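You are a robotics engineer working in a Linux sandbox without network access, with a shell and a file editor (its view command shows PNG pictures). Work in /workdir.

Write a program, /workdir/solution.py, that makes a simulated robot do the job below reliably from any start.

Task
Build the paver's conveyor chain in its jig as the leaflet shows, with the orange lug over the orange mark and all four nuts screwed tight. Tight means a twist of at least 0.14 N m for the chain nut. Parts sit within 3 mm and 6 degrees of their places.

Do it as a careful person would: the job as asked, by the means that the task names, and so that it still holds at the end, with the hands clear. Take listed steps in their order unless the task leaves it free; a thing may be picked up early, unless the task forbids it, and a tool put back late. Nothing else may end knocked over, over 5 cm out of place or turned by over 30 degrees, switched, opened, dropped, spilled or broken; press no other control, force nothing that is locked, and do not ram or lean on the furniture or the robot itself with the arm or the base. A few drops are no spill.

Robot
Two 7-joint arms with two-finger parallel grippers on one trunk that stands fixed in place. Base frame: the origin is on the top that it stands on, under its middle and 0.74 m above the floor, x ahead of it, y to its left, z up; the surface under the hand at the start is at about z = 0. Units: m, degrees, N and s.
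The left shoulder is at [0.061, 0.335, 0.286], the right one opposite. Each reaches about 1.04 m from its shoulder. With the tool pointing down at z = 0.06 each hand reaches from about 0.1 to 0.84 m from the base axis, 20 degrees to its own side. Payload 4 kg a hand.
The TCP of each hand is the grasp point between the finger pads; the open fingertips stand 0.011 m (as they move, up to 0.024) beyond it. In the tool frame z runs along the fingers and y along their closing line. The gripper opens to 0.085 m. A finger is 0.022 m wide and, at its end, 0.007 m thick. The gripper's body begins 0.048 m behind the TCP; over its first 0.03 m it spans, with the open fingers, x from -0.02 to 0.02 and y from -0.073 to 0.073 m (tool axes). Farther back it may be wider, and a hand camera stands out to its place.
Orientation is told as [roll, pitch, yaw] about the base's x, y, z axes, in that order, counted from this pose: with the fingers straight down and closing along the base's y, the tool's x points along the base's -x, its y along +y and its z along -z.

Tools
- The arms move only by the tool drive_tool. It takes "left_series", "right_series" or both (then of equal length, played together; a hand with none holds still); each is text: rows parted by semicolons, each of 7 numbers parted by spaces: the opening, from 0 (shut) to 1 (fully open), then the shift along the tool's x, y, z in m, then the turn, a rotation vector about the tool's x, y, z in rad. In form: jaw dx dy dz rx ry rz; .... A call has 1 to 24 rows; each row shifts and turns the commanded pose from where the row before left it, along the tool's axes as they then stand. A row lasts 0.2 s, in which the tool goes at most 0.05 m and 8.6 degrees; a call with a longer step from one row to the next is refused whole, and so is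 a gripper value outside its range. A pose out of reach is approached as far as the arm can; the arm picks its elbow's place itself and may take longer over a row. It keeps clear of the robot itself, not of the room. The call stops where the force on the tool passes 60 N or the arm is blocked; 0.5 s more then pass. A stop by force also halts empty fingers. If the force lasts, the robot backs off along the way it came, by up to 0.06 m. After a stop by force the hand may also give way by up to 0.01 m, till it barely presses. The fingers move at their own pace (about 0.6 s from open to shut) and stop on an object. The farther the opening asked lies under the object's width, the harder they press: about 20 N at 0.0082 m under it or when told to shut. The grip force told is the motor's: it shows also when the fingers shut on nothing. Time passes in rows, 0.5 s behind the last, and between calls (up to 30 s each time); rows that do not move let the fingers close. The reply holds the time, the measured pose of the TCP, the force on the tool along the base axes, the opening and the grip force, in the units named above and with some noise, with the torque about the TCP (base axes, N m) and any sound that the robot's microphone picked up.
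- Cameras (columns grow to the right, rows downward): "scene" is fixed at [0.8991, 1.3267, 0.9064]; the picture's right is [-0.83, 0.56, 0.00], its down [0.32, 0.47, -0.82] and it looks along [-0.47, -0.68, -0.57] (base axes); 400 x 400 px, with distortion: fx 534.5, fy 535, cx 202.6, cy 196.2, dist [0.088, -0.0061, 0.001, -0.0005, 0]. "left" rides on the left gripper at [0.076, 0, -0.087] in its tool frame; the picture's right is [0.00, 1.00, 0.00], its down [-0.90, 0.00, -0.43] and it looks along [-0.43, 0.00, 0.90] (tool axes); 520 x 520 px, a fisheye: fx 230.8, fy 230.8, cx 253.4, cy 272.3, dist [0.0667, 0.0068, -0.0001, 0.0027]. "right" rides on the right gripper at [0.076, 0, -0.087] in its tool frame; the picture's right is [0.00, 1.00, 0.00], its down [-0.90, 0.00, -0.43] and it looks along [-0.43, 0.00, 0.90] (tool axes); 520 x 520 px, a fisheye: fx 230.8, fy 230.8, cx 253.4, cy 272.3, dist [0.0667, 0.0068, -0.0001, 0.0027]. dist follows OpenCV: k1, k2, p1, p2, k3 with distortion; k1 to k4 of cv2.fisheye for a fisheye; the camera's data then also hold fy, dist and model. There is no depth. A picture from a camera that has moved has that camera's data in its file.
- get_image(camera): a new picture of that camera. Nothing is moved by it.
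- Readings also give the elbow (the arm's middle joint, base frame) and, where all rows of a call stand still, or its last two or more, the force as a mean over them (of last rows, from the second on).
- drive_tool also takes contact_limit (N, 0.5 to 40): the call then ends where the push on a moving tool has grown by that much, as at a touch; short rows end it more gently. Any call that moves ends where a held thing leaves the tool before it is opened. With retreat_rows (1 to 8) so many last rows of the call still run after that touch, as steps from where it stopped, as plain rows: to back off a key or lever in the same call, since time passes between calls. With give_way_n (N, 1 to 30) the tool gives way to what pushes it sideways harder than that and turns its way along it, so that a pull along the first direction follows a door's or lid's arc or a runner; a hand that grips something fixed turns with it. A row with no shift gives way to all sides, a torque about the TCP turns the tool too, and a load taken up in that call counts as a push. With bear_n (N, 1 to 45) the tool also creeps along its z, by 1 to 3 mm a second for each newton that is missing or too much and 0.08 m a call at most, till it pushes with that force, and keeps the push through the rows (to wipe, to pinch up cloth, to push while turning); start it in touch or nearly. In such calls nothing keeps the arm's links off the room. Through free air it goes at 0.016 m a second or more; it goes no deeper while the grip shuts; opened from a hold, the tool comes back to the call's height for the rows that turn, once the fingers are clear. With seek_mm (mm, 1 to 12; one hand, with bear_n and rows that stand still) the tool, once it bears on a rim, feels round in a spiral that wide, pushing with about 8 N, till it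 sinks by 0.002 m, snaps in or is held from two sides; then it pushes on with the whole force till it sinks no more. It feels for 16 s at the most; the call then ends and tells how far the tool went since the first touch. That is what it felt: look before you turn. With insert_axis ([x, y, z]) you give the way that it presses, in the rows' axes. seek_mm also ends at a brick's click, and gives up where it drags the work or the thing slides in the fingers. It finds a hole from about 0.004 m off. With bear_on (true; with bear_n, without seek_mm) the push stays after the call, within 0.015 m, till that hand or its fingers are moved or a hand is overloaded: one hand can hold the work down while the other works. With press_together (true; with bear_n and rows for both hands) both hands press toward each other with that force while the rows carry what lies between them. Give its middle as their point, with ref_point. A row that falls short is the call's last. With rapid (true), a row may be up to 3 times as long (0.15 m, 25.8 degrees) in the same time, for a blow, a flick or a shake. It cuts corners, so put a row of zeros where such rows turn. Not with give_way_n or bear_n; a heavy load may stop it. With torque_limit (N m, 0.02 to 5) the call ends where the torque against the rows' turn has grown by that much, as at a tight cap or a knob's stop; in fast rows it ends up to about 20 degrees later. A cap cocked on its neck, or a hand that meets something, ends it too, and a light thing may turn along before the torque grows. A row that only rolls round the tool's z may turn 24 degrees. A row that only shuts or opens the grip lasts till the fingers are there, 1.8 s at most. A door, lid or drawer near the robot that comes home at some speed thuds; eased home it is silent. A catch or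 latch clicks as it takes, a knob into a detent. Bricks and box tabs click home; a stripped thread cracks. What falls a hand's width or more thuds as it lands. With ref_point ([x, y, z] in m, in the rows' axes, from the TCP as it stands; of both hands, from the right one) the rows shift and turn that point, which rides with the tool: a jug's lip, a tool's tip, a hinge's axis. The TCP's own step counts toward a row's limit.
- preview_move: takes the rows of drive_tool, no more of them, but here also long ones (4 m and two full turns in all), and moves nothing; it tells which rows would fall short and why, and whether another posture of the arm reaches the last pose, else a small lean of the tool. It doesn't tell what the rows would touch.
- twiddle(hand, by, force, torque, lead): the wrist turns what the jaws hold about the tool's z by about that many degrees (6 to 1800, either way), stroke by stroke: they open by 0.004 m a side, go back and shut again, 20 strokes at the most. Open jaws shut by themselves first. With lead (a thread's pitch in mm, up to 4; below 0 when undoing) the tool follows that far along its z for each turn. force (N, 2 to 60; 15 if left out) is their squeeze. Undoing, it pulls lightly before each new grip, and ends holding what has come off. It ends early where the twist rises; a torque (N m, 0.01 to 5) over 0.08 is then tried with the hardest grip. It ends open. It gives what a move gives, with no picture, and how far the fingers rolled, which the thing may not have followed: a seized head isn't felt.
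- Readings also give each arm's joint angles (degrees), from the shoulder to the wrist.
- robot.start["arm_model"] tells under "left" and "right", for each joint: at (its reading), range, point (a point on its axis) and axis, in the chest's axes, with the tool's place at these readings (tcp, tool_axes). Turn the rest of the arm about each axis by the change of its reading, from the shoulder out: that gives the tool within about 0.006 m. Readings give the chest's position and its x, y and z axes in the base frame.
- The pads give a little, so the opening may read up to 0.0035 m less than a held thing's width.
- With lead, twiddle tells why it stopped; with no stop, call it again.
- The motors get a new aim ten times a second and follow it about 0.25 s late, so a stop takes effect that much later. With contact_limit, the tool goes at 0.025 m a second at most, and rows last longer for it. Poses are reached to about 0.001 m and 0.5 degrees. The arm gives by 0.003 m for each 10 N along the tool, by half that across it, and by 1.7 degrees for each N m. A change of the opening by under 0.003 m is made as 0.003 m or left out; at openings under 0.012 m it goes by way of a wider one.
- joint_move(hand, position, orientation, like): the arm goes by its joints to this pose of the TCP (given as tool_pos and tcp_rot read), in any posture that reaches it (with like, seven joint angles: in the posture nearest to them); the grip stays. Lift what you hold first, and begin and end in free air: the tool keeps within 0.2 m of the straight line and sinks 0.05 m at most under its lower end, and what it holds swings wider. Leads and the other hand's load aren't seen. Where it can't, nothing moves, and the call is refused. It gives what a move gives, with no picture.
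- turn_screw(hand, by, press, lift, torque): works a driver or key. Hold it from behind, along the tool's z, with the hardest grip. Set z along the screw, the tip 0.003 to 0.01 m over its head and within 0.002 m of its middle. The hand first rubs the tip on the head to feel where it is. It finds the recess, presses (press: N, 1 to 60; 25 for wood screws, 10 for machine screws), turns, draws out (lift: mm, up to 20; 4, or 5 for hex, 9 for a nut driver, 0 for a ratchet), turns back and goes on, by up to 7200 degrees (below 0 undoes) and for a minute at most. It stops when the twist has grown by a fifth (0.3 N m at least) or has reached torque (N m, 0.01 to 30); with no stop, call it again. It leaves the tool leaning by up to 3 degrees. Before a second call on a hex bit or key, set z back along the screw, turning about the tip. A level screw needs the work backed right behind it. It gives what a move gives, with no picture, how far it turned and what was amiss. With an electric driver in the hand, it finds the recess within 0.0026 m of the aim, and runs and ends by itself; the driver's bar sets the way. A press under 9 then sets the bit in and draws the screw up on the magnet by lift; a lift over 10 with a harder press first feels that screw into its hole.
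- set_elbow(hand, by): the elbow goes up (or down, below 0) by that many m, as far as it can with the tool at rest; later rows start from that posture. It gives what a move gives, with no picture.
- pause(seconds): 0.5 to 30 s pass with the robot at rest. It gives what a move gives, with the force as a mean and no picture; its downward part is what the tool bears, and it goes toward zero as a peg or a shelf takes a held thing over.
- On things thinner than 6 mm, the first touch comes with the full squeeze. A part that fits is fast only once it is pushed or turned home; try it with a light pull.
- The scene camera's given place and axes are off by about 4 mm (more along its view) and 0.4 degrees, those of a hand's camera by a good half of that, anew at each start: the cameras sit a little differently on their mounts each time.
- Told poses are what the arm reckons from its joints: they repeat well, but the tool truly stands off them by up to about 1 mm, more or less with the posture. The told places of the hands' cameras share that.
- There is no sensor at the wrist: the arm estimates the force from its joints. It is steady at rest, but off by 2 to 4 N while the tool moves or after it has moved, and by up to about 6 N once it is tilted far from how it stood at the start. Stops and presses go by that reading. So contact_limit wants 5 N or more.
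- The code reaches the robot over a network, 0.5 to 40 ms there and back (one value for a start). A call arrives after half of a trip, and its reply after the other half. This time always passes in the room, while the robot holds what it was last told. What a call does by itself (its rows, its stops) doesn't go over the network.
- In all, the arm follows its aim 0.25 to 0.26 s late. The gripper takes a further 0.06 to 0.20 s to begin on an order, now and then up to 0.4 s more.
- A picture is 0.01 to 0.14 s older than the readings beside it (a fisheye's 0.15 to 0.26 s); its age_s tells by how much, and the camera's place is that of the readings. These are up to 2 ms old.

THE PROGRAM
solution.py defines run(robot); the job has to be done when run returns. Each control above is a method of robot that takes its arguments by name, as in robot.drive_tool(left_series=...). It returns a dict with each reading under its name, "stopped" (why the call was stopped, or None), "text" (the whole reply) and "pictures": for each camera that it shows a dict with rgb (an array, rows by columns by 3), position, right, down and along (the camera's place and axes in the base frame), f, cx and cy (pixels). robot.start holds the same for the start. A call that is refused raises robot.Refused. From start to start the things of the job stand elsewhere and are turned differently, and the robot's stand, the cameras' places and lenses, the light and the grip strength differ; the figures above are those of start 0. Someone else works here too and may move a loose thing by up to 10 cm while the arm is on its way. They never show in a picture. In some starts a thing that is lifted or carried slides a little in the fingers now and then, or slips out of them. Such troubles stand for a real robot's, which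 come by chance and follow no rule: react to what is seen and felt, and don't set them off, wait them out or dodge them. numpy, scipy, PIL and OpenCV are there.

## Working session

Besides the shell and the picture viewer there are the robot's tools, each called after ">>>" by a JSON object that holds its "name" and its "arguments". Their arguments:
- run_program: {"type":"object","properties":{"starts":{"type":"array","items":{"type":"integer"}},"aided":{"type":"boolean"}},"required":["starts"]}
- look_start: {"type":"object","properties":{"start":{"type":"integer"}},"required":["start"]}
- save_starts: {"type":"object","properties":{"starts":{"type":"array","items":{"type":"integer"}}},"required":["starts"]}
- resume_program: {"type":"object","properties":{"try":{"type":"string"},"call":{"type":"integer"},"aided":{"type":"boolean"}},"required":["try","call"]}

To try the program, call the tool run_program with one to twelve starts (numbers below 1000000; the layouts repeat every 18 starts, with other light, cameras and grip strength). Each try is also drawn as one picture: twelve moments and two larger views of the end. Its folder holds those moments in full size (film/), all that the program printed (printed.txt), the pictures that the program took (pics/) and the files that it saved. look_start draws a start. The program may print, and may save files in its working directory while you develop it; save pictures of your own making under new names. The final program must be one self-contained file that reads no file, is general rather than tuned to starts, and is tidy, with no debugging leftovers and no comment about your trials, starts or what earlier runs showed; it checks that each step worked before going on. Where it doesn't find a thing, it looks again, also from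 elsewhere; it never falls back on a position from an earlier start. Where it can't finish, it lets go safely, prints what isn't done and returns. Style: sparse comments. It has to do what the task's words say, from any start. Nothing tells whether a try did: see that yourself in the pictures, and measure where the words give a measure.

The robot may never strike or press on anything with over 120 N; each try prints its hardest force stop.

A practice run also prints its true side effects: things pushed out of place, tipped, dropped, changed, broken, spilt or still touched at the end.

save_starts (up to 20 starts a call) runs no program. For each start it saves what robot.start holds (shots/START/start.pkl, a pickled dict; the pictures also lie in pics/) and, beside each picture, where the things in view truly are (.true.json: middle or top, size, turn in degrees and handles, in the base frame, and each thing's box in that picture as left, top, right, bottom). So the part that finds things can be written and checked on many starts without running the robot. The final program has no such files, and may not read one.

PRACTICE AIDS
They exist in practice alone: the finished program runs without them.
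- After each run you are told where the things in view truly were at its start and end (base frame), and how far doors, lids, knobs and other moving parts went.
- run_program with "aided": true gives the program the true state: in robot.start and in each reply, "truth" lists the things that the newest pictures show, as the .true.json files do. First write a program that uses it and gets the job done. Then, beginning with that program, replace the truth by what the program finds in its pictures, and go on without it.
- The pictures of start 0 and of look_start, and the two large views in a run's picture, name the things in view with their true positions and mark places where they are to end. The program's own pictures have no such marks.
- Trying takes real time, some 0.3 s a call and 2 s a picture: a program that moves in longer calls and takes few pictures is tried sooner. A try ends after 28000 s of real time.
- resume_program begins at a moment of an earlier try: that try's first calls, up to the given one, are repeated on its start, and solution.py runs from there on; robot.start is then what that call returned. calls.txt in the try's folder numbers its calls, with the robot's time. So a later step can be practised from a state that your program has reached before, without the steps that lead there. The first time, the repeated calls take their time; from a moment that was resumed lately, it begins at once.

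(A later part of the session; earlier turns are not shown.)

>>> {"name": "run_program", "arguments": {"starts": [64,65,66,67,68,69,70,71,72,73,74,75]}}

```text
start 64: the program ran to its end; ended at 1393 s after 551 calls; force stops 0; side effects: none; picture: runs/019_start64/film.png
truly, at the start (base frame, m): pin link middle [0.573, 0.576, 0.032], turned -98.0 degrees; pin link middle [0.607, 0.437, 0.032], turned -99.0 degrees; bushed link middle [0.253, 0.471, 0.019], turned -122.0 degrees; inner side bar middle [0.225, 0.283, 0.016], turned -44.0 degrees; bushed link middle [0.326, 0.402, 0.019], turned -104.0 degrees; inner side bar middle [0.184, 0.241, 0.016], turned -45.0 degrees; bushed link middle [0.433, 0.492, 0.019], turned -34.0 degrees; inner side bar middle [0.138, 0.195, 0.016], turned -45.0 degrees; chain roller middle [0.209, -0.05, 0.013], turned -104.0 degrees; chain roller middle [0.319, 0.053, 0.013], turned 37.0 degrees; chain roller middle [0.049, 0.228, 0.013], turned -50.0 degrees; chain roller middle [0.162, 0.04, 0.013], turned 43.0 degrees; chain roller middle [0.276, -0.083, 0.013], turned 132.0 degrees; chain roller middle [0.084, -0.082, 0.013], turned -36.0 degrees; outer side bar middle [0.091, 0.148, 0.016], turned -45.0 degrees; slat lug bar middle [0.036, 0.094, 0.016], turned -47.0 degrees
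truly, at the end (base frame, m): pin link middle [0.304, 0.171, 0.042], turned -135.0 degrees; pin link middle [0.394, 0.26, 0.042], turned -135.0 degrees; bushed link middle [0.26, 0.126, 0.035], turned 45.0 degrees; inner side bar middle [0.439, 0.305, 0.05], turned 46.0 degrees; bushed link middle [0.439, 0.305, 0.035], turned -134.0 degrees; inner side bar middle [0.26, 0.126, 0.05], turned 45.0 degrees; bushed link middle [0.35, 0.216, 0.035], turned 45.0 degrees; inner side bar middle [0.35, 0.216, 0.05], turned 45.0 degrees; chain roller middle [0.417, 0.282, 0.035], turned 13.0 degrees; chain roller middle [0.327, 0.193, 0.035], turned 125.0 degrees; chain roller middle [0.237, 0.103, 0.035], turned 39.0 degrees; chain roller middle [0.461, 0.328, 0.035], turned 160.0 degrees; chain roller middle [0.372, 0.238, 0.035], turned -125.0 degrees; chain roller middle [0.282, 0.148, 0.035], turned 115.0 degrees; outer side bar middle [0.305, 0.171, 0.057], turned -135.0 degrees; slat lug bar middle [0.387, 0.268, 0.057], turned -136.0 degrees
The chain is built and its nuts are tight.

start 65: the program ran to its end; ended at 1356 s after 545 calls; force stops 0; side effects: none; picture: runs/019_start65/film.png
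truly, at the start (base frame, m): pin link middle [0.483, 0.563, 0.032], turned -44.0 degrees; pin link middle [0.276, 0.466, 0.032], turned -140.0 degrees; bushed link middle [0.656, 0.314, 0.019], turned 86.0 degrees; inner side bar middle [0.231, 0.288, 0.016], turned -45.0 degrees; bushed link middle [0.303, 0.362, 0.019], turned -67.0 degrees; inner side bar middle [0.184, 0.241, 0.016], turned -45.0 degrees; bushed link middle [0.589, 0.595, 0.019], turned -176.0 degrees; inner side bar middle [0.138, 0.195, 0.016], turned -45.0 degrees; chain roller middle [0.377, 0.109, 0.013], turned -106.0 degrees; chain roller middle [0.241, -0.099, 0.013], turned -46.0 degrees; chain roller middle [0.129, -0.074, 0.013], turned -131.0 degrees; chain roller middle [0.213, -0.038, 0.013], turned 36.0 degrees; chain roller middle [0.471, 0.173, 0.013], turned 75.0 degrees; chain roller middle [0.287, -0.019, 0.013], turned -138.0 degrees; outer side bar middle [0.091, 0.148, 0.016], turned -45.0 degrees; slat lug bar middle [0.037, 0.093, 0.016], turned -45.0 degrees
truly, at the end (base frame, m): pin link middle [0.395, 0.261, 0.042], turned -136.0 degrees; pin link middle [0.306, 0.171, 0.042], turned -136.0 degrees; bushed link middle [0.44, 0.305, 0.035], turned 45.0 degrees; inner side bar middle [0.44, 0.305, 0.05], turned 45.0 degrees; bushed link middle [0.261, 0.126, 0.035], turned 45.0 degrees; inner side bar middle [0.261, 0.126, 0.05], turned 45.0 degrees; bushed link middle [0.35, 0.216, 0.035], turned -134.0 degrees; inner side bar middle [0.351, 0.216, 0.05], turned 46.0 degrees; chain roller middle [0.283, 0.149, 0.035], turned 70.0 degrees; chain roller middle [0.328, 0.193, 0.035], turned 154.0 degrees; chain roller middle [0.373, 0.239, 0.035], turned 136.0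 degrees; chain roller middle [0.238, 0.104, 0.035], turned 163.0 degrees; outer side bar middle [0.305, 0.171, 0.057], turned -136.0 degrees; slat lug bar middle [0.387, 0.269, 0.057], turned -135.0 degrees; chain nut middle [0.372, 0.239, 0.065], turned -177.0 degrees; chain nut middle [0.418, 0.283, 0.065], turned 76.0 degrees
The chain is built and its nuts are tight.

start 66: the program ran to its end; ended at 1366 s after 554 calls; force stops 0; side effects: none; picture: runs/019_start66/film.png
truly, at the start (base frame, m): pin link middle [0.542, 0.458, 0.032], turned 68.0 degrees; pin link middle [0.447, 0.666, 0.032], turned -126.0 degrees; bushed link middle [0.21, 0.427, 0.019], turned 18.0 degrees; inner side bar middle [0.231, 0.288, 0.016], turned -45.0 degrees; bushed link middle [0.478, 0.562, 0.019], turned 87.0 degrees; inner side bar middle [0.184, 0.241, 0.016], turned -45.0 degrees; bushed link middle [0.685, 0.317, 0.019], turned 44.0 degrees; inner side bar middle [0.131, 0.188, 0.016], turned -45.0 degrees; chain roller middle [0.326, 0.036, 0.013], turned 164.0 degrees; chain roller middle [0.202, -0.073, 0.013], turned -111.0 degrees; chain roller middle [0.416, 0.172, 0.013], turned -136.0 degrees; chain roller middle [0.257, -0.215, 0.013], turned -11.0 degrees; chain roller middle [0.408, 0.1, 0.013], turned -122.0 degrees; chain roller middle [0.063, -0.054, 0.013], turned 113.0 degrees; outer side bar middle [0.093, 0.15, 0.016], turned -45.0 degrees; slat lug bar middle [0.037, 0.093, 0.016], turned -45.0 degrees
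truly, at the end (base frame, m): pin link middle [0.395, 0.261, 0.042], turned 45.0 degrees; pin link middle [0.306, 0.171, 0.042], turned -135.0 degrees; bushed link middle [0.261, 0.126, 0.035], turned 44.0 degrees; inner side bar middle [0.44, 0.306, 0.05], turned 46.0 degrees; bushed link middle [0.44, 0.305, 0.035], turned 46.0 degrees; inner side bar middle [0.351, 0.216, 0.05], turned 45.0 degrees; bushed link middle [0.351, 0.216, 0.035], turned 45.0 degrees; inner side bar middle [0.261, 0.126, 0.05], turned -136.0 degrees; chain roller middle [0.462, 0.329, 0.035], turned -104.0 degrees; chain roller middle [0.284, 0.148, 0.035], turned -49.0 degrees; chain roller middle [0.374, 0.238, 0.035], turned 107.0 degrees; chain roller middle [0.329, 0.193, 0.035], turned -46.0 degrees; chain roller middle [0.238, 0.104, 0.035], turned 71.0 degrees; outer side bar middle [0.306, 0.171, 0.057], turned -135.0 degrees; slat lug bar middle [0.388, 0.269, 0.057], turned -135.0 degrees; chain nut middle [0.328, 0.193, 0.065], turned 48.0 degrees
The chain is built and its nuts are tight.

start 67: the program ran to its end; ended at 1603 s after 626 calls; force stops 0; side effects: none; picture: runs/019_start67/film.png
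truly, at the start (base frame, m): pin link middle [0.501, 0.588, 0.032], turned 132.0 degrees; pin link middle [0.48, 0.189, 0.032], turned 39.0 degrees; bushed link middle [0.237, 0.422, 0.019], turned -171.0 degrees; inner side bar middle [0.231, 0.288, 0.016], turned -45.0 degrees; bushed link middle [0.603, 0.387, 0.019], turned -35.0 degrees; inner side bar middle [0.184, 0.241, 0.016], turned -45.0 degrees; bushed link middle [0.471, 0.481, 0.019], turned -10.0 degrees; inner side bar middle [0.135, 0.191, 0.016], turned -43.0 degrees; chain roller middle [0.201, 0.018, 0.013], turned -30.0 degrees; chain roller middle [-0.048, 0.145, 0.013], turned 3.0 degrees; chain roller middle [0.318, -0.044, 0.013], turned -88.0 degrees; chain roller middle [0.133, 0.038, 0.013], turned -87.0 degrees; chain roller middle [0.293, 0.049, 0.013], turned 118.0 degrees; chain roller middle [0.178, -0.04, 0.013], turned -144.0 degrees; outer side bar middle [0.091, 0.148, 0.016], turned -45.0 degrees; slat lug bar middle [0.037, 0.093, 0.016], turned -45.0 degrees
truly, at the end (base frame, m): pin link middle [0.394, 0.26, 0.042], turned 45.0 degrees; pin link middle [0.305, 0.171, 0.042], turned 45.0 degrees; bushed link middle [0.26, 0.126, 0.035], turned -135.0 degrees; inner side bar middle [0.439, 0.306, 0.05], turned 45.0 degrees; bushed link middle [0.439, 0.306, 0.035], turned 45.0 degrees; inner side bar middle [0.26, 0.126, 0.05], turned 45.0 degrees; bushed link middle [0.35, 0.216, 0.035], turned 45.0 degrees; inner side bar middle [0.35, 0.216, 0.05], turned 45.0 degrees; chain roller middle [0.372, 0.239, 0.035], turned 121.0 degrees; chain roller middle [0.238, 0.104, 0.035], turned 46.0 degrees; chain roller middle [0.282, 0.149, 0.035], turned 90.0 degrees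; chain roller middle [0.328, 0.194, 0.035], turned -23.0 degrees; chain roller middle [0.417, 0.284, 0.035], turned -156.0 degrees; chain roller middle [0.462, 0.328, 0.035], turned -21.0 degrees; outer side bar middle [0.304, 0.171, 0.057], turned -135.0 degrees; slat lug bar middle [0.387, 0.269, 0.057], turned -135.0 degrees
Trying again: there is no way to the jig.
Trying again: there is no way to the roller.
Trying again: the nut has slid in the fingers.
Trying again: the nut has slid in the fingers.
The chain is built and its nuts are tight.

start 68: the program ran to its end; ended at 1603 s after 712 calls; force stops 0; side effects: none; picture: runs/019_start68/film.png
truly, at the start (base frame, m): pin link middle [0.477, 0.447, 0.032], turned -51.0 degrees; pin link middle [0.718, 0.347, 0.032], turned -169.0 degrees; bushed link middle [0.391, 0.425, 0.019], turned -24.0 degrees; inner side bar middle [0.231, 0.288, 0.016], turned -45.0 degrees; bushed link middle [0.465, 0.634, 0.019], turned -103.0 degrees; inner side bar middle [0.192, 0.247, 0.016], turned -46.0 degrees; bushed link middle [0.184, 0.436, 0.019], turned 137.0 degrees; inner side bar middle [0.146, 0.188, 0.016], turned -44.0 degrees; chain roller middle [0.287, -0.107, 0.013], turned 102.0 degrees; chain roller middle [0.186, -0.026, 0.013], turned -79.0 degrees; chain roller middle [0.31, 0.032, 0.013], turned -153.0 degrees; chain roller middle [0.123, 0.039, 0.013], turned -76.0 degrees; chain roller middle [0.413, 0.127, 0.013], turned -28.0 degrees; chain roller middle [0.272, -0.027, 0.013], turned -90.0 degrees; outer side bar middle [0.091, 0.148, 0.016], turned -45.0 degrees; slat lug bar middle [0.037, 0.093, 0.016], turned -45.0 degrees
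truly, at the end (base frame, m): pin link middle [0.394, 0.261, 0.042], turned -135.0 degrees; pin link middle [0.305, 0.171, 0.042], turned 45.0 degrees; bushed link middle [0.35, 0.216, 0.035], turned 46.0 degrees; inner side bar middle [0.35, 0.215, 0.05], turned 45.0 degrees; bushed link middle [0.44, 0.305, 0.035], turned -135.0 degrees; inner side bar middle [0.26, 0.126, 0.05], turned 45.0 degrees; bushed link middle [0.26, 0.126, 0.035], turned 45.0 degrees; inner side bar middle [0.44, 0.305, 0.05], turned 45.0 degrees; chain roller middle [0.462, 0.328, 0.035], turned -154.0 degrees; chain roller middle [0.327, 0.193, 0.035], turned 27.0 degrees; chain roller middle [0.237, 0.104, 0.035], turned 67.0 degrees; chain roller middle [0.283, 0.148, 0.035], turned -31.0 degrees; chain roller middle [0.417, 0.283, 0.035], turned 48.0 degrees; chain roller middle [0.372, 0.238, 0.035], turned 19.0 degrees; outer side bar middle [0.305, 0.171, 0.057], turned -135.0 degrees; slat lug bar middle [0.387, 0.268, 0.057], turned -135.0 degrees
Trying again: the pin link has moved.
Trying again: the left arm was stopped on its way: stopped in row 5 (left hand): the held thing left the tool; the commanded pose is now the measured one.
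Trying again: lifting the inner bar was stopped (stopped in row 3 (left hand): the held thing left the tool; the commanded pose is now the measured one).
Trying again: the inner bar may not have gone home.
Trying again: lifting the inner bar was stopped (stopped in row 3 (right hand): the held thing left the tool; the commanded pose is now the measured one).
Trying again: the left arm was stopped on its way: stopped in row 5 (left hand): the held thing left the tool; the commanded pose is now the measured one.
The chain is built and its nuts are tight.

start 69: the program ran to its end; ended at 1488 s after 624 calls; force stops 0; side effects: none; picture: runs/019_start69/film.png
truly, at the start (base frame, m): pin link middle [0.522, 0.419, 0.032], turned -80.0 degrees; pin link middle [0.474, 0.555, 0.032], turned 106.0 degrees; bushed link middle [0.203, 0.447, 0.019], turned -69.0 degrees; inner side bar middle [0.231, 0.288, 0.016], turned -45.0 degrees; bushed link middle [0.317, 0.409, 0.019], turned 54.0 degrees; inner side bar middle [0.182, 0.239, 0.016], turned -43.0 degrees; bushed link middle [0.633, 0.549, 0.019], turned 155.0 degrees; inner side bar middle [0.138, 0.195, 0.016], turned -45.0 degrees; chain roller middle [0.102, -0.094, 0.013], turned 105.0 degrees; chain roller middle [0.405, 0.131, 0.013], turned 71.0 degrees; chain roller middle [0.0, 0.185, 0.013], turned 97.0 degrees; chain roller middle [0.367, 0.058, 0.013], turned 175.0 degrees; chain roller middle [0.189, -0.018, 0.013], turned -37.0 degrees; chain roller middle [0.24, -0.076, 0.013], turned -64.0 degrees; outer side bar middle [0.091, 0.148, 0.016], turned -45.0 degrees; slat lug bar middle [0.037, 0.093, 0.016], turned -45.0 degrees
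truly, at the end (base frame, m): pin link middle [0.395, 0.261, 0.042], turned -135.0 degrees; pin link middle [0.306, 0.171, 0.042], turned 45.0 degrees; bushed link middle [0.261, 0.126, 0.035], turned -136.0 degrees; bushed link middle [0.351, 0.215, 0.035], turned 45.0 degrees; inner side bar middle [0.261, 0.126, 0.05], turned 45.0 degrees; inner side bar middle [0.351, 0.215, 0.05], turned 45.0 degrees; chain roller middle [0.328, 0.193, 0.035], turned -117.0 degrees; chain roller middle [0.238, 0.104, 0.035], turned 36.0 degrees; chain roller middle [0.284, 0.148, 0.035], turned -114.0 degrees; chain roller middle [0.373, 0.238, 0.035], turned 70.0 degrees; outer side bar middle [0.306, 0.171, 0.057], turned -135.0 degrees; slat lug bar middle [0.387, 0.268, 0.057], turned -134.0 degrees; chain nut middle [0.283, 0.148, 0.065], turned -147.0 degrees
Trying again: the nut has slid in the fingers.
Trying again: the nut has slid in the fingers.
Trying again: the nut has slid in the fingers.
Trying again: the nut has slid in the fingers.
The chain is built and its nuts are tight.

start 70: the program ran to its end; ended at 1669 s after 762 calls; force stops 0; side effects: none; picture: runs/019_start70/film.png
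truly, at the start (base frame, m): pin link middle [0.637, 0.368, 0.032], turned 1.0 degrees; pin link middle [0.512, 0.544, 0.032], turned -51.0 degrees; bushed link middle [0.342, 0.482, 0.019], turned -118.0 degrees; inner side bar middle [0.235, 0.307, 0.016], turned -48.0 degrees; bushed link middle [0.313, 0.362, 0.019], turned 137.0 degrees; inner side bar middle [0.202, 0.241, 0.016], turned -45.0 degrees; bushed link middle [0.471, 0.442, 0.019], turned 152.0 degrees; inner side bar middle [0.138, 0.177, 0.016], turned -46.0 degrees; chain roller middle [0.173, -0.028, 0.013], turned 22.0 degrees; chain roller middle [0.053, -0.119, 0.013], turned -117.0 degrees; chain roller middle [0.394, 0.087, 0.013], turned -80.0 degrees; chain roller middle [0.121, 0.018, 0.013], turned 16.0 degrees; chain roller middle [0.3, 0.02, 0.013], turned -127.0 degrees; chain roller middle [0.212, -0.153, 0.013], turned -40.0 degrees; outer side bar middle [0.088, 0.144, 0.016], turned -43.0 degrees; slat lug bar middle [0.037, 0.093, 0.016], turned -45.0 degrees
truly, at the end (base frame, m): pin link middle [0.305, 0.17, 0.042], turned -135.0 degrees; pin link middle [0.395, 0.26, 0.042], turned -135.0 degrees; bushed link middle [0.35, 0.215, 0.035], turned -134.0 degrees; inner side bar middle [0.35, 0.215, 0.05], turned 46.0 degrees; bushed link middle [0.261, 0.126, 0.035], turned -135.0 degrees; inner side bar middle [0.44, 0.305, 0.05], turned 46.0 degrees; bushed link middle [0.44, 0.305, 0.035], turned -134.0 degrees; inner side bar middle [0.261, 0.126, 0.05], turned 45.0 degrees; chain roller middle [0.283, 0.147, 0.035], turned -17.0 degrees; chain roller middle [0.239, 0.103, 0.035], turned -86.0 degrees; chain roller middle [0.328, 0.193, 0.035], turned -25.0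 degrees; chain roller middle [0.372, 0.238, 0.035], turned 82.0 degrees; outer side bar middle [0.305, 0.17, 0.057], turned 45.0 degrees; slat lug bar middle [0.387, 0.268, 0.057], turned 45.0 degrees; chain nut middle [0.418, 0.282, 0.065], turned 18.0 degrees; chain nut middle [0.283, 0.148, 0.065], turned -163.0 degrees
Trying again: lifting the bushed link was stopped (stopped in row 3 (left hand): the held thing left the tool; the commanded pose is now the measured one).
Trying again: lifting the roller was stopped (stopped in row 3 (left hand): the held thing left the tool; the commanded pose is now the measured one).
Trying again: the roller may not have gone home.
Trying again: the roller is not in the fingers.
Trying again: the roller may not have gone home.
Trying again: the left arm was stopped on its way: stopped in row 6 (left hand): the held thing left the tool; the commanded pose is now the measured one.
Trying again: lifting the lug bar was stopped (stopped in row 3 (left hand): the held thing left the tool; the commanded pose is now the measured one).
Trying again: the nut has slid in the fingers.
Trying again: the nut has slid in the fingers.
Trying again: the left arm was stopped on its way: stopped in row 8 (left hand): the held thing left the tool; the commanded pose is now the measured one.
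The chain is built and its nuts are tight.

start 71: the program ran to its end; ended at 1407 s after 581 calls; force stops 0; side effects: none; picture: runs/019_start71/film.png
truly, at the start (base frame, m): pin link middle [0.462, 0.44, 0.032], turned -173.0 degrees; pin link middle [0.684, 0.449, 0.032], turned -60.0 degrees; bushed link middle [0.259, 0.479, 0.019], turned 130.0 degrees; inner side bar middle [0.231, 0.288, 0.016], turned -45.0 degrees; bushed link middle [0.333, 0.379, 0.019], turned -157.0 degrees; inner side bar middle [0.184, 0.241, 0.016], turned -45.0 degrees; bushed link middle [0.187, 0.41, 0.019], turned 17.0 degrees; inner side bar middle [0.138, 0.195, 0.016], turned -45.0 degrees; chain roller middle [0.206, -0.083, 0.013], turned -21.0 degrees; chain roller middle [0.141, -0.028, 0.013], turned 148.0 degrees; chain roller middle [0.355, -0.098, 0.013], turned -16.0 degrees; chain roller middle [0.127, -0.145, 0.013], turned -174.0 degrees; chain roller middle [0.459, 0.167, 0.013], turned -45.0 degrees; chain roller middle [0.01, 0.232, 0.013], turned -119.0 degrees; outer side bar middle [0.091, 0.148, 0.016], turned -45.0 degrees; slat lug bar middle [0.037, 0.093, 0.016], turned -45.0 degrees
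truly, at the end (base frame, m): pin link middle [0.304, 0.171, 0.042], turned 45.0 degrees; pin link middle [0.394, 0.26, 0.042], turned -135.0 degrees; bushed link middle [0.439, 0.305, 0.035], turned -135.0 degrees; inner side bar middle [0.439, 0.305, 0.05], turned 45.0 degrees; bushed link middle [0.35, 0.216, 0.035], turned -135.0 degrees; inner side bar middle [0.26, 0.127, 0.05], turned 45.0 degrees; bushed link middle [0.26, 0.126, 0.035], turned 45.0 degrees; inner side bar middle [0.35, 0.216, 0.05], turned 45.0 degrees; chain roller middle [0.462, 0.328, 0.035], turned 95.0 degrees; chain roller middle [0.327, 0.193, 0.035], turned -118.0 degrees; chain roller middle [0.283, 0.149, 0.035], turned 102.0 degrees; chain roller middle [0.237, 0.104, 0.035], turned -167.0 degrees; outer side bar middle [0.305, 0.171, 0.057], turned -135.0 degrees; slat lug bar middle [0.387, 0.268, 0.057], turned -135.0 degrees; chain nut middle [0.282, 0.148, 0.065], turned -148.0 degrees; chain nut middle [0.417, 0.283, 0.065], turned 16.0 degrees
Trying again: the pin link has moved.
Trying again: the outer bar may not have gone home.
The chain is built and its nuts are tight.

start 72: the program ran to its end; ended at 1456 s after 610 calls; force stops 0; side effects: none; picture: runs/019_start72/film.png
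truly, at the start (base frame, m): pin link middle [0.56, 0.402, 0.032], turned 119.0 degrees; pin link middle [0.615, 0.535, 0.032], turned -86.0 degrees; bushed link middle [0.369, 0.089, 0.019], turned 22.0 degrees; inner side bar middle [0.251, 0.291, 0.016], turned -42.0 degrees; bushed link middle [0.27, 0.552, 0.019], turned 42.0 degrees; inner side bar middle [0.184, 0.241, 0.016], turned -45.0 degrees; bushed link middle [0.332, 0.413, 0.019], turned 152.0 degrees; inner side bar middle [0.138, 0.195, 0.016], turned -45.0 degrees; chain roller middle [0.001, 0.213, 0.013], turned 45.0 degrees; chain roller middle [0.129, 0.001, 0.013], turned 19.0 degrees; chain roller middle [0.298, 0.021, 0.013], turned -134.0 degrees; chain roller middle [0.2, -0.187, 0.013], turned 131.0 degrees; chain roller middle [0.201, -0.078, 0.013], turned -173.0 degrees; chain roller middle [0.175, 0.037, 0.013], turned -49.0 degrees; outer side bar middle [0.091, 0.148, 0.016], turned -45.0 degrees; slat lug bar middle [0.037, 0.093, 0.016], turned -45.0 degrees
truly, at the end (base frame, m): pin link middle [0.305, 0.171, 0.042], turned 45.0 degrees; pin link middle [0.394, 0.261, 0.042], turned -135.0 degrees; bushed link middle [0.26, 0.126, 0.035], turned 45.0 degrees; inner side bar middle [0.44, 0.305, 0.05], turned 45.0 degrees; bushed link middle [0.35, 0.216, 0.035], turned 46.0 degrees; inner side bar middle [0.26, 0.126, 0.05], turned 45.0 degrees; bushed link middle [0.44, 0.305, 0.035], turned -135.0 degrees; inner side bar middle [0.35, 0.216, 0.05], turned 46.0 degrees; chain roller middle [0.238, 0.103, 0.035], turned -46.0 degrees; chain roller middle [0.283, 0.148, 0.035], turned 117.0 degrees; chain roller middle [0.373, 0.238, 0.035], turned -32.0 degrees;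 chain roller middle [0.328, 0.193, 0.035], turned 90.0 degrees; outer side bar middle [0.305, 0.171, 0.057], turned -135.0 degrees; slat lug bar middle [0.387, 0.269, 0.057], turned -135.0 degrees; chain nut middle [0.372, 0.239, 0.065], turned 179.0 degrees; chain nut middle [0.283, 0.149, 0.065], turned -90.0 degrees
Trying again: the roller is not in the fingers.
Trying again: the nut has slid in the fingers.
The chain is built and its nuts are tight.

start 73: the program ran to its end; ended at 1420 s after 581 calls; force stops 0; side effects: none; picture: runs/019_start73/film.png
truly, at the start (base frame, m): pin link middle [0.558, 0.299, 0.032], turned -122.0 degrees; pin link middle [0.497, 0.478, 0.032], turned 52.0 degrees; bushed link middle [0.401, 0.518, 0.019], turned 12.0 degrees; inner side bar middle [0.231, 0.288, 0.016], turned -45.0 degrees; bushed link middle [0.327, 0.425, 0.019], turned -61.0 degrees; inner side bar middle [0.184, 0.241, 0.016], turned -45.0 degrees; bushed link middle [0.669, 0.507, 0.019], turned -8.0 degrees; inner side bar middle [0.138, 0.195, 0.016], turned -45.0 degrees; chain roller middle [0.139, 0.065, 0.013], turned -64.0 degrees; chain roller middle [0.129, -0.03, 0.013], turned -55.0 degrees; chain roller middle [0.281, -0.196, 0.013], turned 84.0 degrees; chain roller middle [0.292, 0.02, 0.013], turned 77.0 degrees; chain roller middle [0.153, -0.131, 0.013], turned 99.0 degrees; chain roller middle [0.234, -0.105, 0.013], turned 134.0 degrees; outer side bar middle [0.091, 0.148, 0.016], turned -45.0 degrees; slat lug bar middle [0.037, 0.093, 0.016], turned -45.0 degrees
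truly, at the end (base frame, m): pin link middle [0.395, 0.261, 0.042], turned -136.0 degrees; pin link middle [0.305, 0.171, 0.042], turned 45.0 degrees; bushed link middle [0.35, 0.216, 0.035], turned 46.0 degrees; inner side bar middle [0.44, 0.305, 0.05], turned 46.0 degrees; bushed link middle [0.26, 0.126, 0.035], turned 45.0 degrees; inner side bar middle [0.261, 0.126, 0.05], turned 45.0 degrees; bushed link middle [0.439, 0.305, 0.035], turned 46.0 degrees; inner side bar middle [0.351, 0.216, 0.05], turned 45.0 degrees; chain roller middle [0.283, 0.149, 0.035], turned 71.0 degrees; chain roller middle [0.238, 0.104, 0.035], turned -133.0 degrees; chain roller middle [0.373, 0.239, 0.035], turned -170.0 degrees; chain roller middle [0.418, 0.282, 0.035], turned 171.0 degrees; chain roller middle [0.462, 0.328, 0.035], turned -140.0 degrees; chain roller middle [0.329, 0.194, 0.035], turned -120.0 degrees; outer side bar middle [0.306, 0.171, 0.057], turned -135.0 degrees; slat lug bar middle [0.387, 0.268, 0.057], turned -135.0 degrees
Trying again: the nut has slid in the fingers.
Trying again: the nut has slid in the fingers.
The chain is built and its nuts are tight.

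start 74: the program ran to its end; ended at 1432 s after 594 calls; force stops 0; side effects: none; picture: runs/019_start74/film.png
truly, at the start (base frame, m): pin link middle [0.357, 0.557, 0.032], turned -127.0 degrees; pin link middle [0.338, 0.364, 0.032], turned 14.0 degrees; bushed link middle [0.234, 0.432, 0.019], turned 57.0 degrees; inner side bar middle [0.231, 0.288, 0.016], turned -45.0 degrees; bushed link middle [0.606, 0.498, 0.019], turned 136.0 degrees; inner side bar middle [0.185, 0.241, 0.016], turned -45.0 degrees; bushed link middle [0.466, 0.179, 0.019], turned 43.0 degrees; inner side bar middle [0.131, 0.187, 0.016], turned -44.0 degrees; chain roller middle [0.11, 0.027, 0.013], turned -119.0 degrees; chain roller middle [0.327, 0.045, 0.013], turned -11.0 degrees; chain roller middle [0.19, -0.033, 0.013], turned -124.0 degrees; chain roller middle [0.397, 0.127, 0.013], turned 41.0 degrees; chain roller middle [0.076, -0.089, 0.013], turned -55.0 degrees; chain roller middle [0.365, -0.077, 0.013], turned 138.0 degrees; outer side bar middle [0.091, 0.148, 0.016], turned -45.0 degrees; slat lug bar middle [0.037, 0.093, 0.016], turned -45.0 degrees
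truly, at the end (base frame, m): pin link middle [0.395, 0.261, 0.042], turned -135.0 degrees; pin link middle [0.306, 0.171, 0.042], turned 45.0 degrees; bushed link middle [0.261, 0.126, 0.035], turned 44.0 degrees; inner side bar middle [0.439, 0.306, 0.05], turned 45.0 degrees; bushed link middle [0.35, 0.216, 0.035], turned -134.0 degrees; inner side bar middle [0.35, 0.216, 0.05], turned 46.0 degrees; bushed link middle [0.439, 0.306, 0.035], turned 45.0 degrees; inner side bar middle [0.261, 0.126, 0.05], turned -135.0 degrees; chain roller middle [0.239, 0.104, 0.035], turned 133.0 degrees; chain roller middle [0.372, 0.238, 0.035], turned -3.0 degrees; chain roller middle [0.462, 0.329, 0.035], turned 119.0 degrees; chain roller middle [0.329, 0.193, 0.035], turned 94.0 degrees; chain roller middle [0.284, 0.148, 0.035], turned -73.0 degrees; outer side bar middle [0.306, 0.171, 0.057], turned -135.0 degrees; slat lug bar middle [0.387, 0.268, 0.057], turned -134.0 degrees; chain nut middle [0.373, 0.238, 0.065], turned -179.0 degrees
Trying again: the bushed link is not in the fingers.
Trying again: the nut has slid in the fingers.
The chain is built and its nuts are tight.

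start 75: the program ran to its end; ended at 1358 s after 557 calls; force stops 0; side effects: none; picture: runs/019_start75/film.png
truly, at the start (base frame, m): pin link middle [0.413, 0.625, 0.032], turned 74.0 degrees; pin link middle [0.721, 0.364, 0.032], turned 74.0 degrees; bushed link middle [0.286, 0.383, 0.019], turned -65.0 degrees; inner side bar middle [0.231, 0.288, 0.016], turned -45.0 degrees; bushed link middle [0.566, 0.486, 0.019], turned -114.0 degrees; inner side bar middle [0.196, 0.237, 0.016], turned -46.0 degrees; bushed link middle [0.286, 0.525, 0.019], turned 131.0 degrees; inner side bar middle [0.122, 0.193, 0.016], turned -45.0 degrees; chain roller middle [0.328, 0.053, 0.013], turned -73.0 degrees; chain roller middle [0.273, -0.019, 0.013], turned 22.0 degrees; chain roller middle [0.47, 0.228, 0.013], turned 132.0 degrees; chain roller middle [0.116, -0.038, 0.013], turned -130.0 degrees; chain roller middle [0.249, -0.104, 0.013], turned -95.0 degrees; chain roller middle [0.095, 0.021, 0.013], turned -111.0 degrees; outer side bar middle [0.095, 0.136, 0.016], turned -47.0 degrees; slat lug bar middle [0.037, 0.093, 0.016], turned -45.0 degrees
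truly, at the end (base frame, m): pin link middle [0.305, 0.171, 0.042], turned 45.0 degrees; pin link middle [0.395, 0.261, 0.042], turned 44.0 degrees; bushed link middle [0.26, 0.126, 0.035], turned -135.0 degrees; inner side bar middle [0.35, 0.216, 0.05], turned 46.0 degrees; bushed link middle [0.35, 0.216, 0.035], turned -134.0 degrees; inner side bar middle [0.44, 0.305, 0.05], turned 45.0 degrees; bushed link middle [0.44, 0.305, 0.035], turned -135.0 degrees; inner side bar middle [0.261, 0.126, 0.05], turned 45.0 degrees; chain roller middle [0.417, 0.282, 0.035], turned 14.0 degrees; chain roller middle [0.372, 0.238, 0.035], turned 130.0 degrees; chain roller middle [0.462, 0.328, 0.035], turned -136.0 degrees; chain roller middle [0.283, 0.148, 0.035], turned -41.0 degrees; chain roller middle [0.328, 0.193, 0.035], turned 13.0 degrees; chain roller middle [0.238, 0.104, 0.035], turned 128.0 degrees; outer side bar middle [0.305, 0.171, 0.057], turned -135.0 degrees; slat lug bar middle [0.387, 0.269, 0.057], turned -136.0 degrees
The chain is built and its nuts are tight.
```

```bash
cd /workdir && ls runs/019_start64 | grep -v '^v[0-9]' ; ls runs/019_start64/film; for r in runs/019_*; do echo $r; awk '/STEP 16/{p=1} p' $r/dbg.txt | grep -E "taken|held|slid|DOUBT" | cut -c1-80 | sed 's/  */ /g' | paste -sd'|' | cut -c1-900; done 2>/dev/null | head -40
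```

```text
calls.txt
dbg.txt
film
film.png
fits.pkl
pics
printed.txt
solution.py
states.pkl
00_0s.png
01_36s.png
02_75s.png
03_122s.png
04_176s.png
05_253s.png
06_351s.png
07_488s.png
08_758s.png
09_953s.png
10_1150s.png
11_1393s.png
runs/019_start64
 616.9 taken [-0.28 -0.39 0.32] [-0.2 -0.2 -1.77]| 620.9 held [-0.28 -0.02 0.32] [-0.2 -0.2 -1.65]| 811.2 taken [-0.41 0.37 0.32] [0. 0.2 0.43]| 815.8 held [-0.41 0.53 0.32] [-0. 0.2 -0.05]|1007.5 taken [ 0.27 -0.13 -0.28] [0.1 0.1 3.55]|1013.0 held [ 0.27 0.87 -0.28] [0.11 0.08 0.81]|1202.5 taken [-0.2 0.09 0.22] [-0.1 0.1 1.72]|1207.0 held [-0.2 0.78 0.22] [-0.1 0.11 -0.08]
runs/019_start65
 577.8 taken [-0.8 0.51 0.32] [-0.1 0.2 1.85]| 581.7 held [-0.8 0.1 0.33] [-0.1 0.2 2. ]| 770.3 taken [-0.99 -0.71 0.02] [ 0.1 -0.1 -0.13]| 774.8 held [-0.99 -0.68 0.02] [ 0.1 -0.1 -0.22]| 970.4 taken [-0.09 -0.37 0.52] [-0. 0. -0.43]| 976.0 held [-0.09 -0.7 0.52] [ 0. 0. -0.93]|1167.4 taken [ 0.9 0.26 -0.48] [-0. -0.1 0.08]|1172.2 held [ 0.9 -0.79 -0.47] [-0. -0.1 0.8]
runs/019_start66
 577.3 taken [-1. 0.49 0.42] [-0.2 -0.1 -0.91]| 580.7 held [-1. -0.42 0.43] [-0.2 -0.11 -1.62]| 769.9 taken [ 0.46 -0.29 0.02] [ 0.1 0.1 -0.34]| 774.7 held [ 0.46 -0.79 0.02] [ 0.1 0.1 -0.87]| 965.4 taken [0.26 0.24 0.32] [ 0. -0.3 -0.34]| 970.2 held [ 0.26 -0.39 0.32] [ 0. -0.3 0.59]|1177.6 taken [0.76 0.44 0.12] [-0.2 -0. -0.22]|1182.3 held [ 0.76 -0.84 0.13] [-0.2 -0. -0.17]
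runs/019_start67
 778.9 taken [0.24 0.04 0.32] [-0. 0.3 -1.44]| 784.0 held [ 0.24 -0.51 0.32] [-0. 0.3 -0.12]| 974.1 taken [ 0.13 -0.64 -0.28] [0.1 0.1 0.76]| 980.3 held [ 0.13 -0.73 -0.28] [0.1 0.1 0.52]|1171.7 taken [ 0.26 -0.41 0.42] [-0.1 0. 0.17]|1176.7 TROUBLE in measure_held : the nut has slid in the fingers|1194.9 taken [ 0.6 -0.35 -0.58] [-0.1 0.2 -0.94]|1199.6 TROUBLE in measure_held : the nut has slid in the fingers|1219.2 taken [ 0.31 -0.5 0.12] [-0.1 0.1 0.81]|1225.1 held [ 0.31 -0.7 0.12] [-0.1 0.1 0.25]|1415.8 taken [ 0.05 -0.76 1.32] [0.2 0.1 0.25]|1420.4 held [ 0.05 -0.68 1.32] [0.2 0.1 1. ]
runs/019_start68
 787.3 taken [-0.34 0.37 0.62] [0.1 0.1 2.51]| 792.0 held [-0.34 -0.16 0.62] [0.1 0.1 0.5]| 980.8 taken [-0.38 -0.31 0.22] [-0. 0.2 -0.94]| 984.4 held [-0.38 0.25 0.22] [-0. 0.2 -0.86]|1174.1 taken [-0.3 0.09 0.12] [-0. 0.2 -2.16]|1180.3 held [-0.3 0.69 0.13] [-0.01 0.19 -0.58]|1370.4 taken [-0.28 0.31 0.22] [ 0. -0.1 -0.34]|1373.1 drive 9 z 116.1 miss [160.95 9.77 0.7 ] [ 0.18 -0.32 34.32] F [ 1|1373.1 TROUBLE in travel : the left arm was stopped on its way: stopped in row|1401.6 taken [-1.44 -0.31 -0.18] [-0. -0.1 0.22]|1405.5 held [-1.44 0.7 -0.19] [-0. -0.1 0.18]|1582.0 DOUBT nut 1
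runs/019_start69
 622.8 taken [-0.38 0.12 0.32] [-0.3 -0. -1.58]| 627.0 held [-0.38 0.45 0.32] [-0.3 0. -0.84]| 817.6 taken [-0.29 0.84 0.72] [-0.1 0.1 -1.19]| 822.1 TROUBLE in measure_held : the nut has slid in the fingers| 839.7 taken [0.15 0.68 0.12] [ 0. 0. -1.83]| 844.0 TROUBLE in measure_held : the nut has slid in the fingers| 863.5 taken [0.08 0.65 0.02] [ 0.2 0. -1.85]| 869.1 TROUBLE in measure_held : the nut has slid in the fingers| 888.6 taken [ 0.35 0.82 -0.08] [-0.1 0.2 -1.34]| 894.3 TROUBLE in measure_held : the nut has slid in the fingers| 914.0 taken [-0.26 0.64 0.02] [ 0.1 0.1 -1.42]| 918.3 held [-0.26 0.63 0.02] [ 0.1 0.1 -0.56]|1105.9 taken [-0.38 0.11 0.22] [0. 0. 2.03]|1109.2 held [-0.38 0.06 0.22] [ 0. -0. 0.37]|1298.9 taken [-0.06 0.13 0.12] [-0.2 0.1 -0.26]|1304.8 held [-0.06 -0.27 0.12] [-0.2 0.1 -0.26]
runs/019_start70
 784.4 taken [0.44 0.85 0.22] [ 0.1 0.1 -1.63]| 789.1 held [0.44 1.38 0.23] [ 0.1 0.1 -1.39]| 978.3 taken [0.4 0.99 0.62] [ 0. 0. -2.1]| 982.3 TROUBLE in measure_held : the nut has slid in the fingers|1000.0 taken [-0.17 0.95 0.52] [ 0. -0.1 -1.55]|1005.7 held [-0.17 1.31 0.52] [ 0. -0.1 -1.77]|1193.1 taken [-0.76 0.29 -0.18] [0.1 0.2 0.2]|1196.5 held [-0.76 0.92 -0.18] [ 0.1 0.2 -0.45]|1388.3 taken [-1.58 0.62 0.52] [ 0.1 -0. 0.86]|1395.1 TROUBLE in measure_held : the nut has slid in the fingers|1416.7 taken [-2.77 0.87 0.23] [-0. 0.1 -1.34]|1420.1 drive 13 z 116.1 miss [178.91 50.51 0.1 ] [ 0.22 -0.39 18.98] F [-|1420.1 TROUBLE in travel : the left arm was stopped on its way: stopped in row|1481.2 taken [-0.61 0.36 1.12] [-0. 0. 0.95]|1486.2 held [-0.61 0.58 1.12] [-0.01 0. -2.19]
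runs/019_start71
 627.0 taken [ 0.12 0.24 -0.28] [ 0. -0.1 -0.39]| 632.5 held [ 0.12 0.37 -0.28] [-0. -0.1 -0.62]| 822.5 taken [-1.11 0.21 -0.18] [-0.1 -0.1 -0.5]| 827.5 held [-1.11 0.54 -0.18] [-0.1 -0.1 -0.72]|1019.3 taken [-0.03 -0.4 0.12] [-0.3 0.1 0.16]|1024.7 held [-0.03 0.93 0.12] [-0.3 0.1 0.05]|1217.6 taken [-0.13 -0.24 0.52] [-0.1 -0.1 -1.86]|1222.6 held [-0.13 0.66 0.52] [-0.1 -0.1 -0.92]
runs/019_start72
 645.5 taken [-0.5 -0.64 0.32] [0.1 0.2 0.82]| 648.8 held [-0.5 -1.17 0.32] [ 0.1 0.2 -0.48]| 838.5 taken [-0.8 -0.5 -0.28] [-0.1 0.1 2.65]| 842.2 held [-0.8 -0.74 -0.28] [-0.1 0.11 0.85]|1030.2 taken [-0.78 -0.2 -0.08] [0.3 0.1 0.88]|1033.8 held [-0.78 -0.71 -0.08] [0.3 0.1 0.98]|1244.5 taken [-0.4 -0.45 0.52] [ 0.2 -0. 0.24]|1249.2 TROUBLE in measure_held : the nut has slid in the fingers|1267.4 taken [ 0.16 -0.47 0.92] [-0.2 0.1 -0.76]|1272.1 held [ 0.16 -0.44 0.92] [-0.2 0.1 -0.67]
runs/019_start73
 601.6 taken [-0.99 0.1 0.42] [-0.1 -0.11 -2.22]| 605.4 held [-0.99 -0.33 0.42] [-0.1 -0.1 -1.66]| 795.2 taken [0.57 0.17 0.42] [-0.2 0.1 -1.46]| 801.0 held [ 0.57 -0.39 0.43] [-0.2 0.1 -1.34]| 991.6 taken [-0.41 -0.12 0.22] [0.1 0.2 0.24]| 998.4 held [-0.41 -0.65 0.22] [0.1 0.2 0.65]|1189.0 taken [ 0.27 -0.92 0.62] [ 0. -0.1 -0.05]|1192.8 TROUBLE in measure_held : the nut has slid in the fingers|1210.8 taken [-1.91 0.19 -0.17] [0.1 0.1 0.41]|1214.8 TROUBLE in measure_held : the nut has slid in the fingers|1232.3 taken [-0.74 -0.14 0.43] [ 0.1 0.3 -0.51]|1236.2 held [-0.74 -0.84 0.42] [0.1 0.3 0.63]
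runs/019_start74
 617.7 taken [-0.87 0.5 0.83] [ 0.1 0.1 -1.54]| 622.7 TROUBLE in measure_held : the nut has slid in the fingers| 641.5 taken [-0.29 0.15 -0.08] [ 0.1 -0.1 1.05]| 645.3 held [-0.29 0.28 -0.08] [ 0.1 -0.1 -0.36]| 833.8 taken [-0.12 0.42 -0.38] [-0. 0.2 -1.37]| 840.4 held [-0.12 0.51 -0.38] [-0. 0.2 -1.04]|1029.4 taken [-0.17 -0.06 0.12] [0. 0.1 2.08]|1034.4 held [-0.17 -0. 0.12] [-0.01 0.12 7.57]|1243.5 taken [0.12 0.22 0.42] [-0.1 0.2 -0.68]|1247.2 held [ 0.12 -0.14 0.42] [-0.1 0.2 -0.13]
runs/019_start75
 573.4 taken [-0.34 -0.18 0.42] [-0.2 0.09 -3.22]| 577.1 held [-0.34 -0.24 0.42] [-0.2 0.11 -6.57]| 766.2 taken [-0.16 -0.12 -0.28] [ 0.1 0.1 -1.36]| 770.1 held [-0.16 -0.41 -0.28] [ 0.09 0.1 -2.3 ]| 958.6 taken [-0.24 -0.14 0.52] [-0.2 0. 1.36]| 963.0 held [-0.24 -0.57 0.52] [-0.2 0. 1.39]|1139.3 DOUBT nut 1|1168.5 taken [-0.25 -0.18 -0.18] [-0.1 0.3 -0.68]|1172.3 held [-0.25 -0.43 -0.17] [-0.1 0.3 -1.2]
```

```bash
cd /workdir && for r in runs/019_*; do awk '/ taken /{t=$0} / look /{l=$0;n=0;delete F} /     fit nut/{F[n++]=$0} /has slid/{print FILENAME,l; for(i=0;i<n;i++)print F[i]}' $r/dbg.txt | sed 's/  */ /g' | cut -c1-110; done | head -70; python - <<'P'
import cv2,glob,numpy as np
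im=cv2.imread('/workdir/runs/019_start64/film.png');print(im.shape)
P
```

```text
runs/019_start67/dbg.txt 1176.7 look 104 left [274.3 189.7 116.2] w 18.6 call 552
1176.7 fit nut [274.24 190.11 90.3 ] [0. 0.21 2.21] [-0. -0. -1.66] 0.74
1176.7 fit nut [274.24 190.11 87.3 ] [ 0. 0.45 -0.71] [-0. -0. -1.99] 0.40
1176.7 fit nut [274.24 190.11 84.3 ] [-0. -0.18 0.25] [0. 0. 0.79] 0.41
1176.7 fit nut [274.24 190.11 93.3 ] [ 0. 0.19 -0.43] [0. 0.01 3.23] 0.78
runs/019_start67/dbg.txt 1199.6 look 107 left [273.8 189.3 116.1] w 18.6 call 570
1199.6 fit nut [273.36 189.84 89.2 ] [-0. -0.12 1.42] [-0. 0. 0.42] 0.86
1199.6 fit nut [273.36 189.84 86.2 ] [-0.01 0.29 0.99] [ 0. -0. -0.73] 0.49
1199.6 fit nut [273.36 189.84 83.2 ] [ 0.01 -0.22 -0.84] [-0. 0. 0.74] 0.46
1199.6 fit nut [273.36 189.84 92.2 ] [-0. 0.14 -1.19] [-0. 0. 2.44] 0.79
runs/019_start69/dbg.txt 822.1 look 95 left [321.8 220.2 115. ] w 18.9 call 490
 822.1 fit nut [321.9 219.22 89.4 ] [ 0.01 -0.26 -1.86] [ 0. -0. -0.3] 0.85
 822.1 fit nut [321.9 219.22 86.4 ] [ 0.01 -0.46 1.04] [ 0.01 -0. -1.57] 0.86
 822.1 fit nut [321.9 219.22 83.4 ] [-0.01 0.09 1.41] [-0. 0. 0.72] 0.60
 822.1 fit nut [321.9 219.22 92.4 ] [-0.01 -0.15 2.85] [-0. 0. 0.04] 0.53
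runs/019_start69/dbg.txt 844.0 look 98 left [322.9 219.2 116.3] w 18.9 call 508
 844.0 fit nut [322.65 218.42 90.1 ] [ 0.01 0.02 -1.68] [ 0. -0. -0.5] 0.90
 844.0 fit nut [322.65 218.42 87.1 ] [-0. -0.01 1.26] [-0. 0. 0.93] 0.89
 844.0 fit nut [322.65 218.42 84.1 ] [-0.02 0.35 1.7 ] [-0.01 0.01 1.67] 0.48
 844.0 fit nut [322.65 218.42 93.1 ] [-0. 0.09 0.45] [ 0. -0.01 -1.28] 0.43
runs/019_start69/dbg.txt 869.1 look 101 left [323.2 218.8 116.1] w 18.9 call 526
 869.1 fit nut [322.98 218.23 89.8 ] [ 0.01 -0.26 -1.34] [-0. 0. 1.52] 0.92
 869.1 fit nut [322.98 218.23 86.8 ] [ 0.01 -0.23 1.64] [-0. 0. 1.31] 0.84
 869.1 fit nut [322.98 218.23 83.8 ] [-0. 0.04 1.89] [-0. 0. 1.08] 0.49
 869.1 fit nut [322.98 218.23 92.8 ] [-0.01 0.21 -0.52] [ 0. -0. -0.64] 0.49
runs/019_start69/dbg.txt 894.3 look 104 left [323.8 219.2 116. ] w 18.9 call 544
 894.3 fit nut [323.1 218.44 89.6 ] [-0.01 0.07 -1.98] [-0. -0. -0.58] 0.92
 894.3 fit nut [323.1 218.44 86.6 ] [ 0. -0.01 1.05] [0. 0. 2.21] 0.87
 894.3 fit nut [323.1 218.44 83.6 ] [0. 0.07 1.53] [-0. -0. -0.33] 0.56
 894.3 fit nut [323.1 218.44 92.6 ] [ 0.01 -0.47 0.81] [-0. -0. -1.51] 0.46
runs/019_start70/dbg.txt 982.3 look 121 left [323.7 218.3 115.6] w 18.8 call 623
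 982.3 fit nut [323.1 217.46 89.9 ] [-0. 0.12 -1.22] [ 0. -0. 0.9] 0.96
 982.3 fit nut [323.1 217.46 86.9 ] [-0.01 0.14 1.74] [ 0. -0. 0.66] 0.94
 982.3 fit nut [323.1 217.46 83.9 ] [-0.02 0.52 1.79] [ 0. -0.01 2.94] 0.69
 982.3 fit nut [323.1 217.46 92.9 ] [ 0. -0.09 -0.05] [-0. 0. -2.3] 0.46
runs/019_start70/dbg.txt 1395.1 look 132 left [229.6 160.4 114.8] w 18.8 call 690
1395.1 fit nut [230.35 158.86 89. ] [ 0. -0.16 -3.02] [-0. -0. 2.45] 0.94
1395.1 fit nut [230.35 158.86 86. ] [-0. -0.22 -0.12] [-0. -0. 0.96] 0.94
1395.1 fit nut [230.35 158.86 83. ] [-0. -0.31 -0.22] [ 0. 0. -0.65] 0.59
1395.1 fit nut [230.35 158.86 92. ] [ 0. 0.21 -0.22] [-0. -0. 0.54] 0.46
runs/019_start72/dbg.txt 1249.2 look 109 left [229.2 159.6 116.1] w 19.2 call 578
1249.2 fit nut [229.87 159.76 90.3 ] [0. 0.08 2.22] [-0. 0. -0.42] 0.94
1249.2 fit nut [229.87 159.76 87.3 ] [ 0. -0.15 1.21] [-0. 0. -1.33] 0.40
1249.2 fit nut [229.87 159.76 84.3 ] [ 0. 0.17 -0.33] [-0. 0. -0.81] 0.50
1249.2 fit nut [229.87 159.76 93.3 ] [-0. -0.07 -0.64] [-0. 0. -0.79] 0.92
runs/019_start73/dbg.txt 1192.8 look 103 left [230.1 159.6 115.1] w 18.9 call 531
1192.8 fit nut [230.7 160.5 89.4] [ 0. -0.1 -1.24] [-0. 0. -0.21] 0.95
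1192.8 fit nut [230.7 160.5 86.4] [ 0. -0.1 1.74] [-0. 0. -0.04] 0.93
1192.8 fit nut [230.7 160.5 83.4] [-0. 0.27 1.19] [ 0. -0.01 1.3 ] 0.50
1192.8 fit nut [230.7 160.5 92.4] [-0. 0.96 -1.67] [-0. 0.01 -1.71] 0.52
runs/019_start73/dbg.txt 1214.8 look 106 left [230. 162. 117.] w 18.9 call 549
1214.8 fit nut [231.26 160.62 90.5 ] [-0.01 -0.92 1.31] [-0. -0. 0.73] 0.93
1214.8 fit nut [231.26 160.62 87.5 ] [0. 0.52 0.52] [-0. -0.01 2.74] 0.48
1214.8 fit nut [231.26 160.62 84.5 ] [0. 0. 0.17] [-0. -0. 0.26] 0.43
1214.8 fit nut [231.26 160.62 93.5 ] [-0.01 -1. -1.59] [-0. -0. 0.37] 0.95
runs/019_start74/dbg.txt 622.7 look 95 left [374.4 251.7 114.4] w 18.7 call 477
 622.7 fit nut [375.28 251.27 88.9 ] [ 0. 0.02 -0.88] [ 0. 0. -0.44] 0.88
 622.7 fit nut [375.28 251.27 85.9 ] [-0. -0.05 1.74] [ 0. 0. -0.22] 0.90
 622.7 fit nut [375.28 251.27 82.9 ] [-0. -0.01 2.19] [ 0. 0. -0.23] 0.59
 622.7 fit nut [375.28 251.27 91.9 ] [ 0.01 -0.08 -3.55] [ 0. 0. -0.36] 0.85
(1000, 1280, 3)
```

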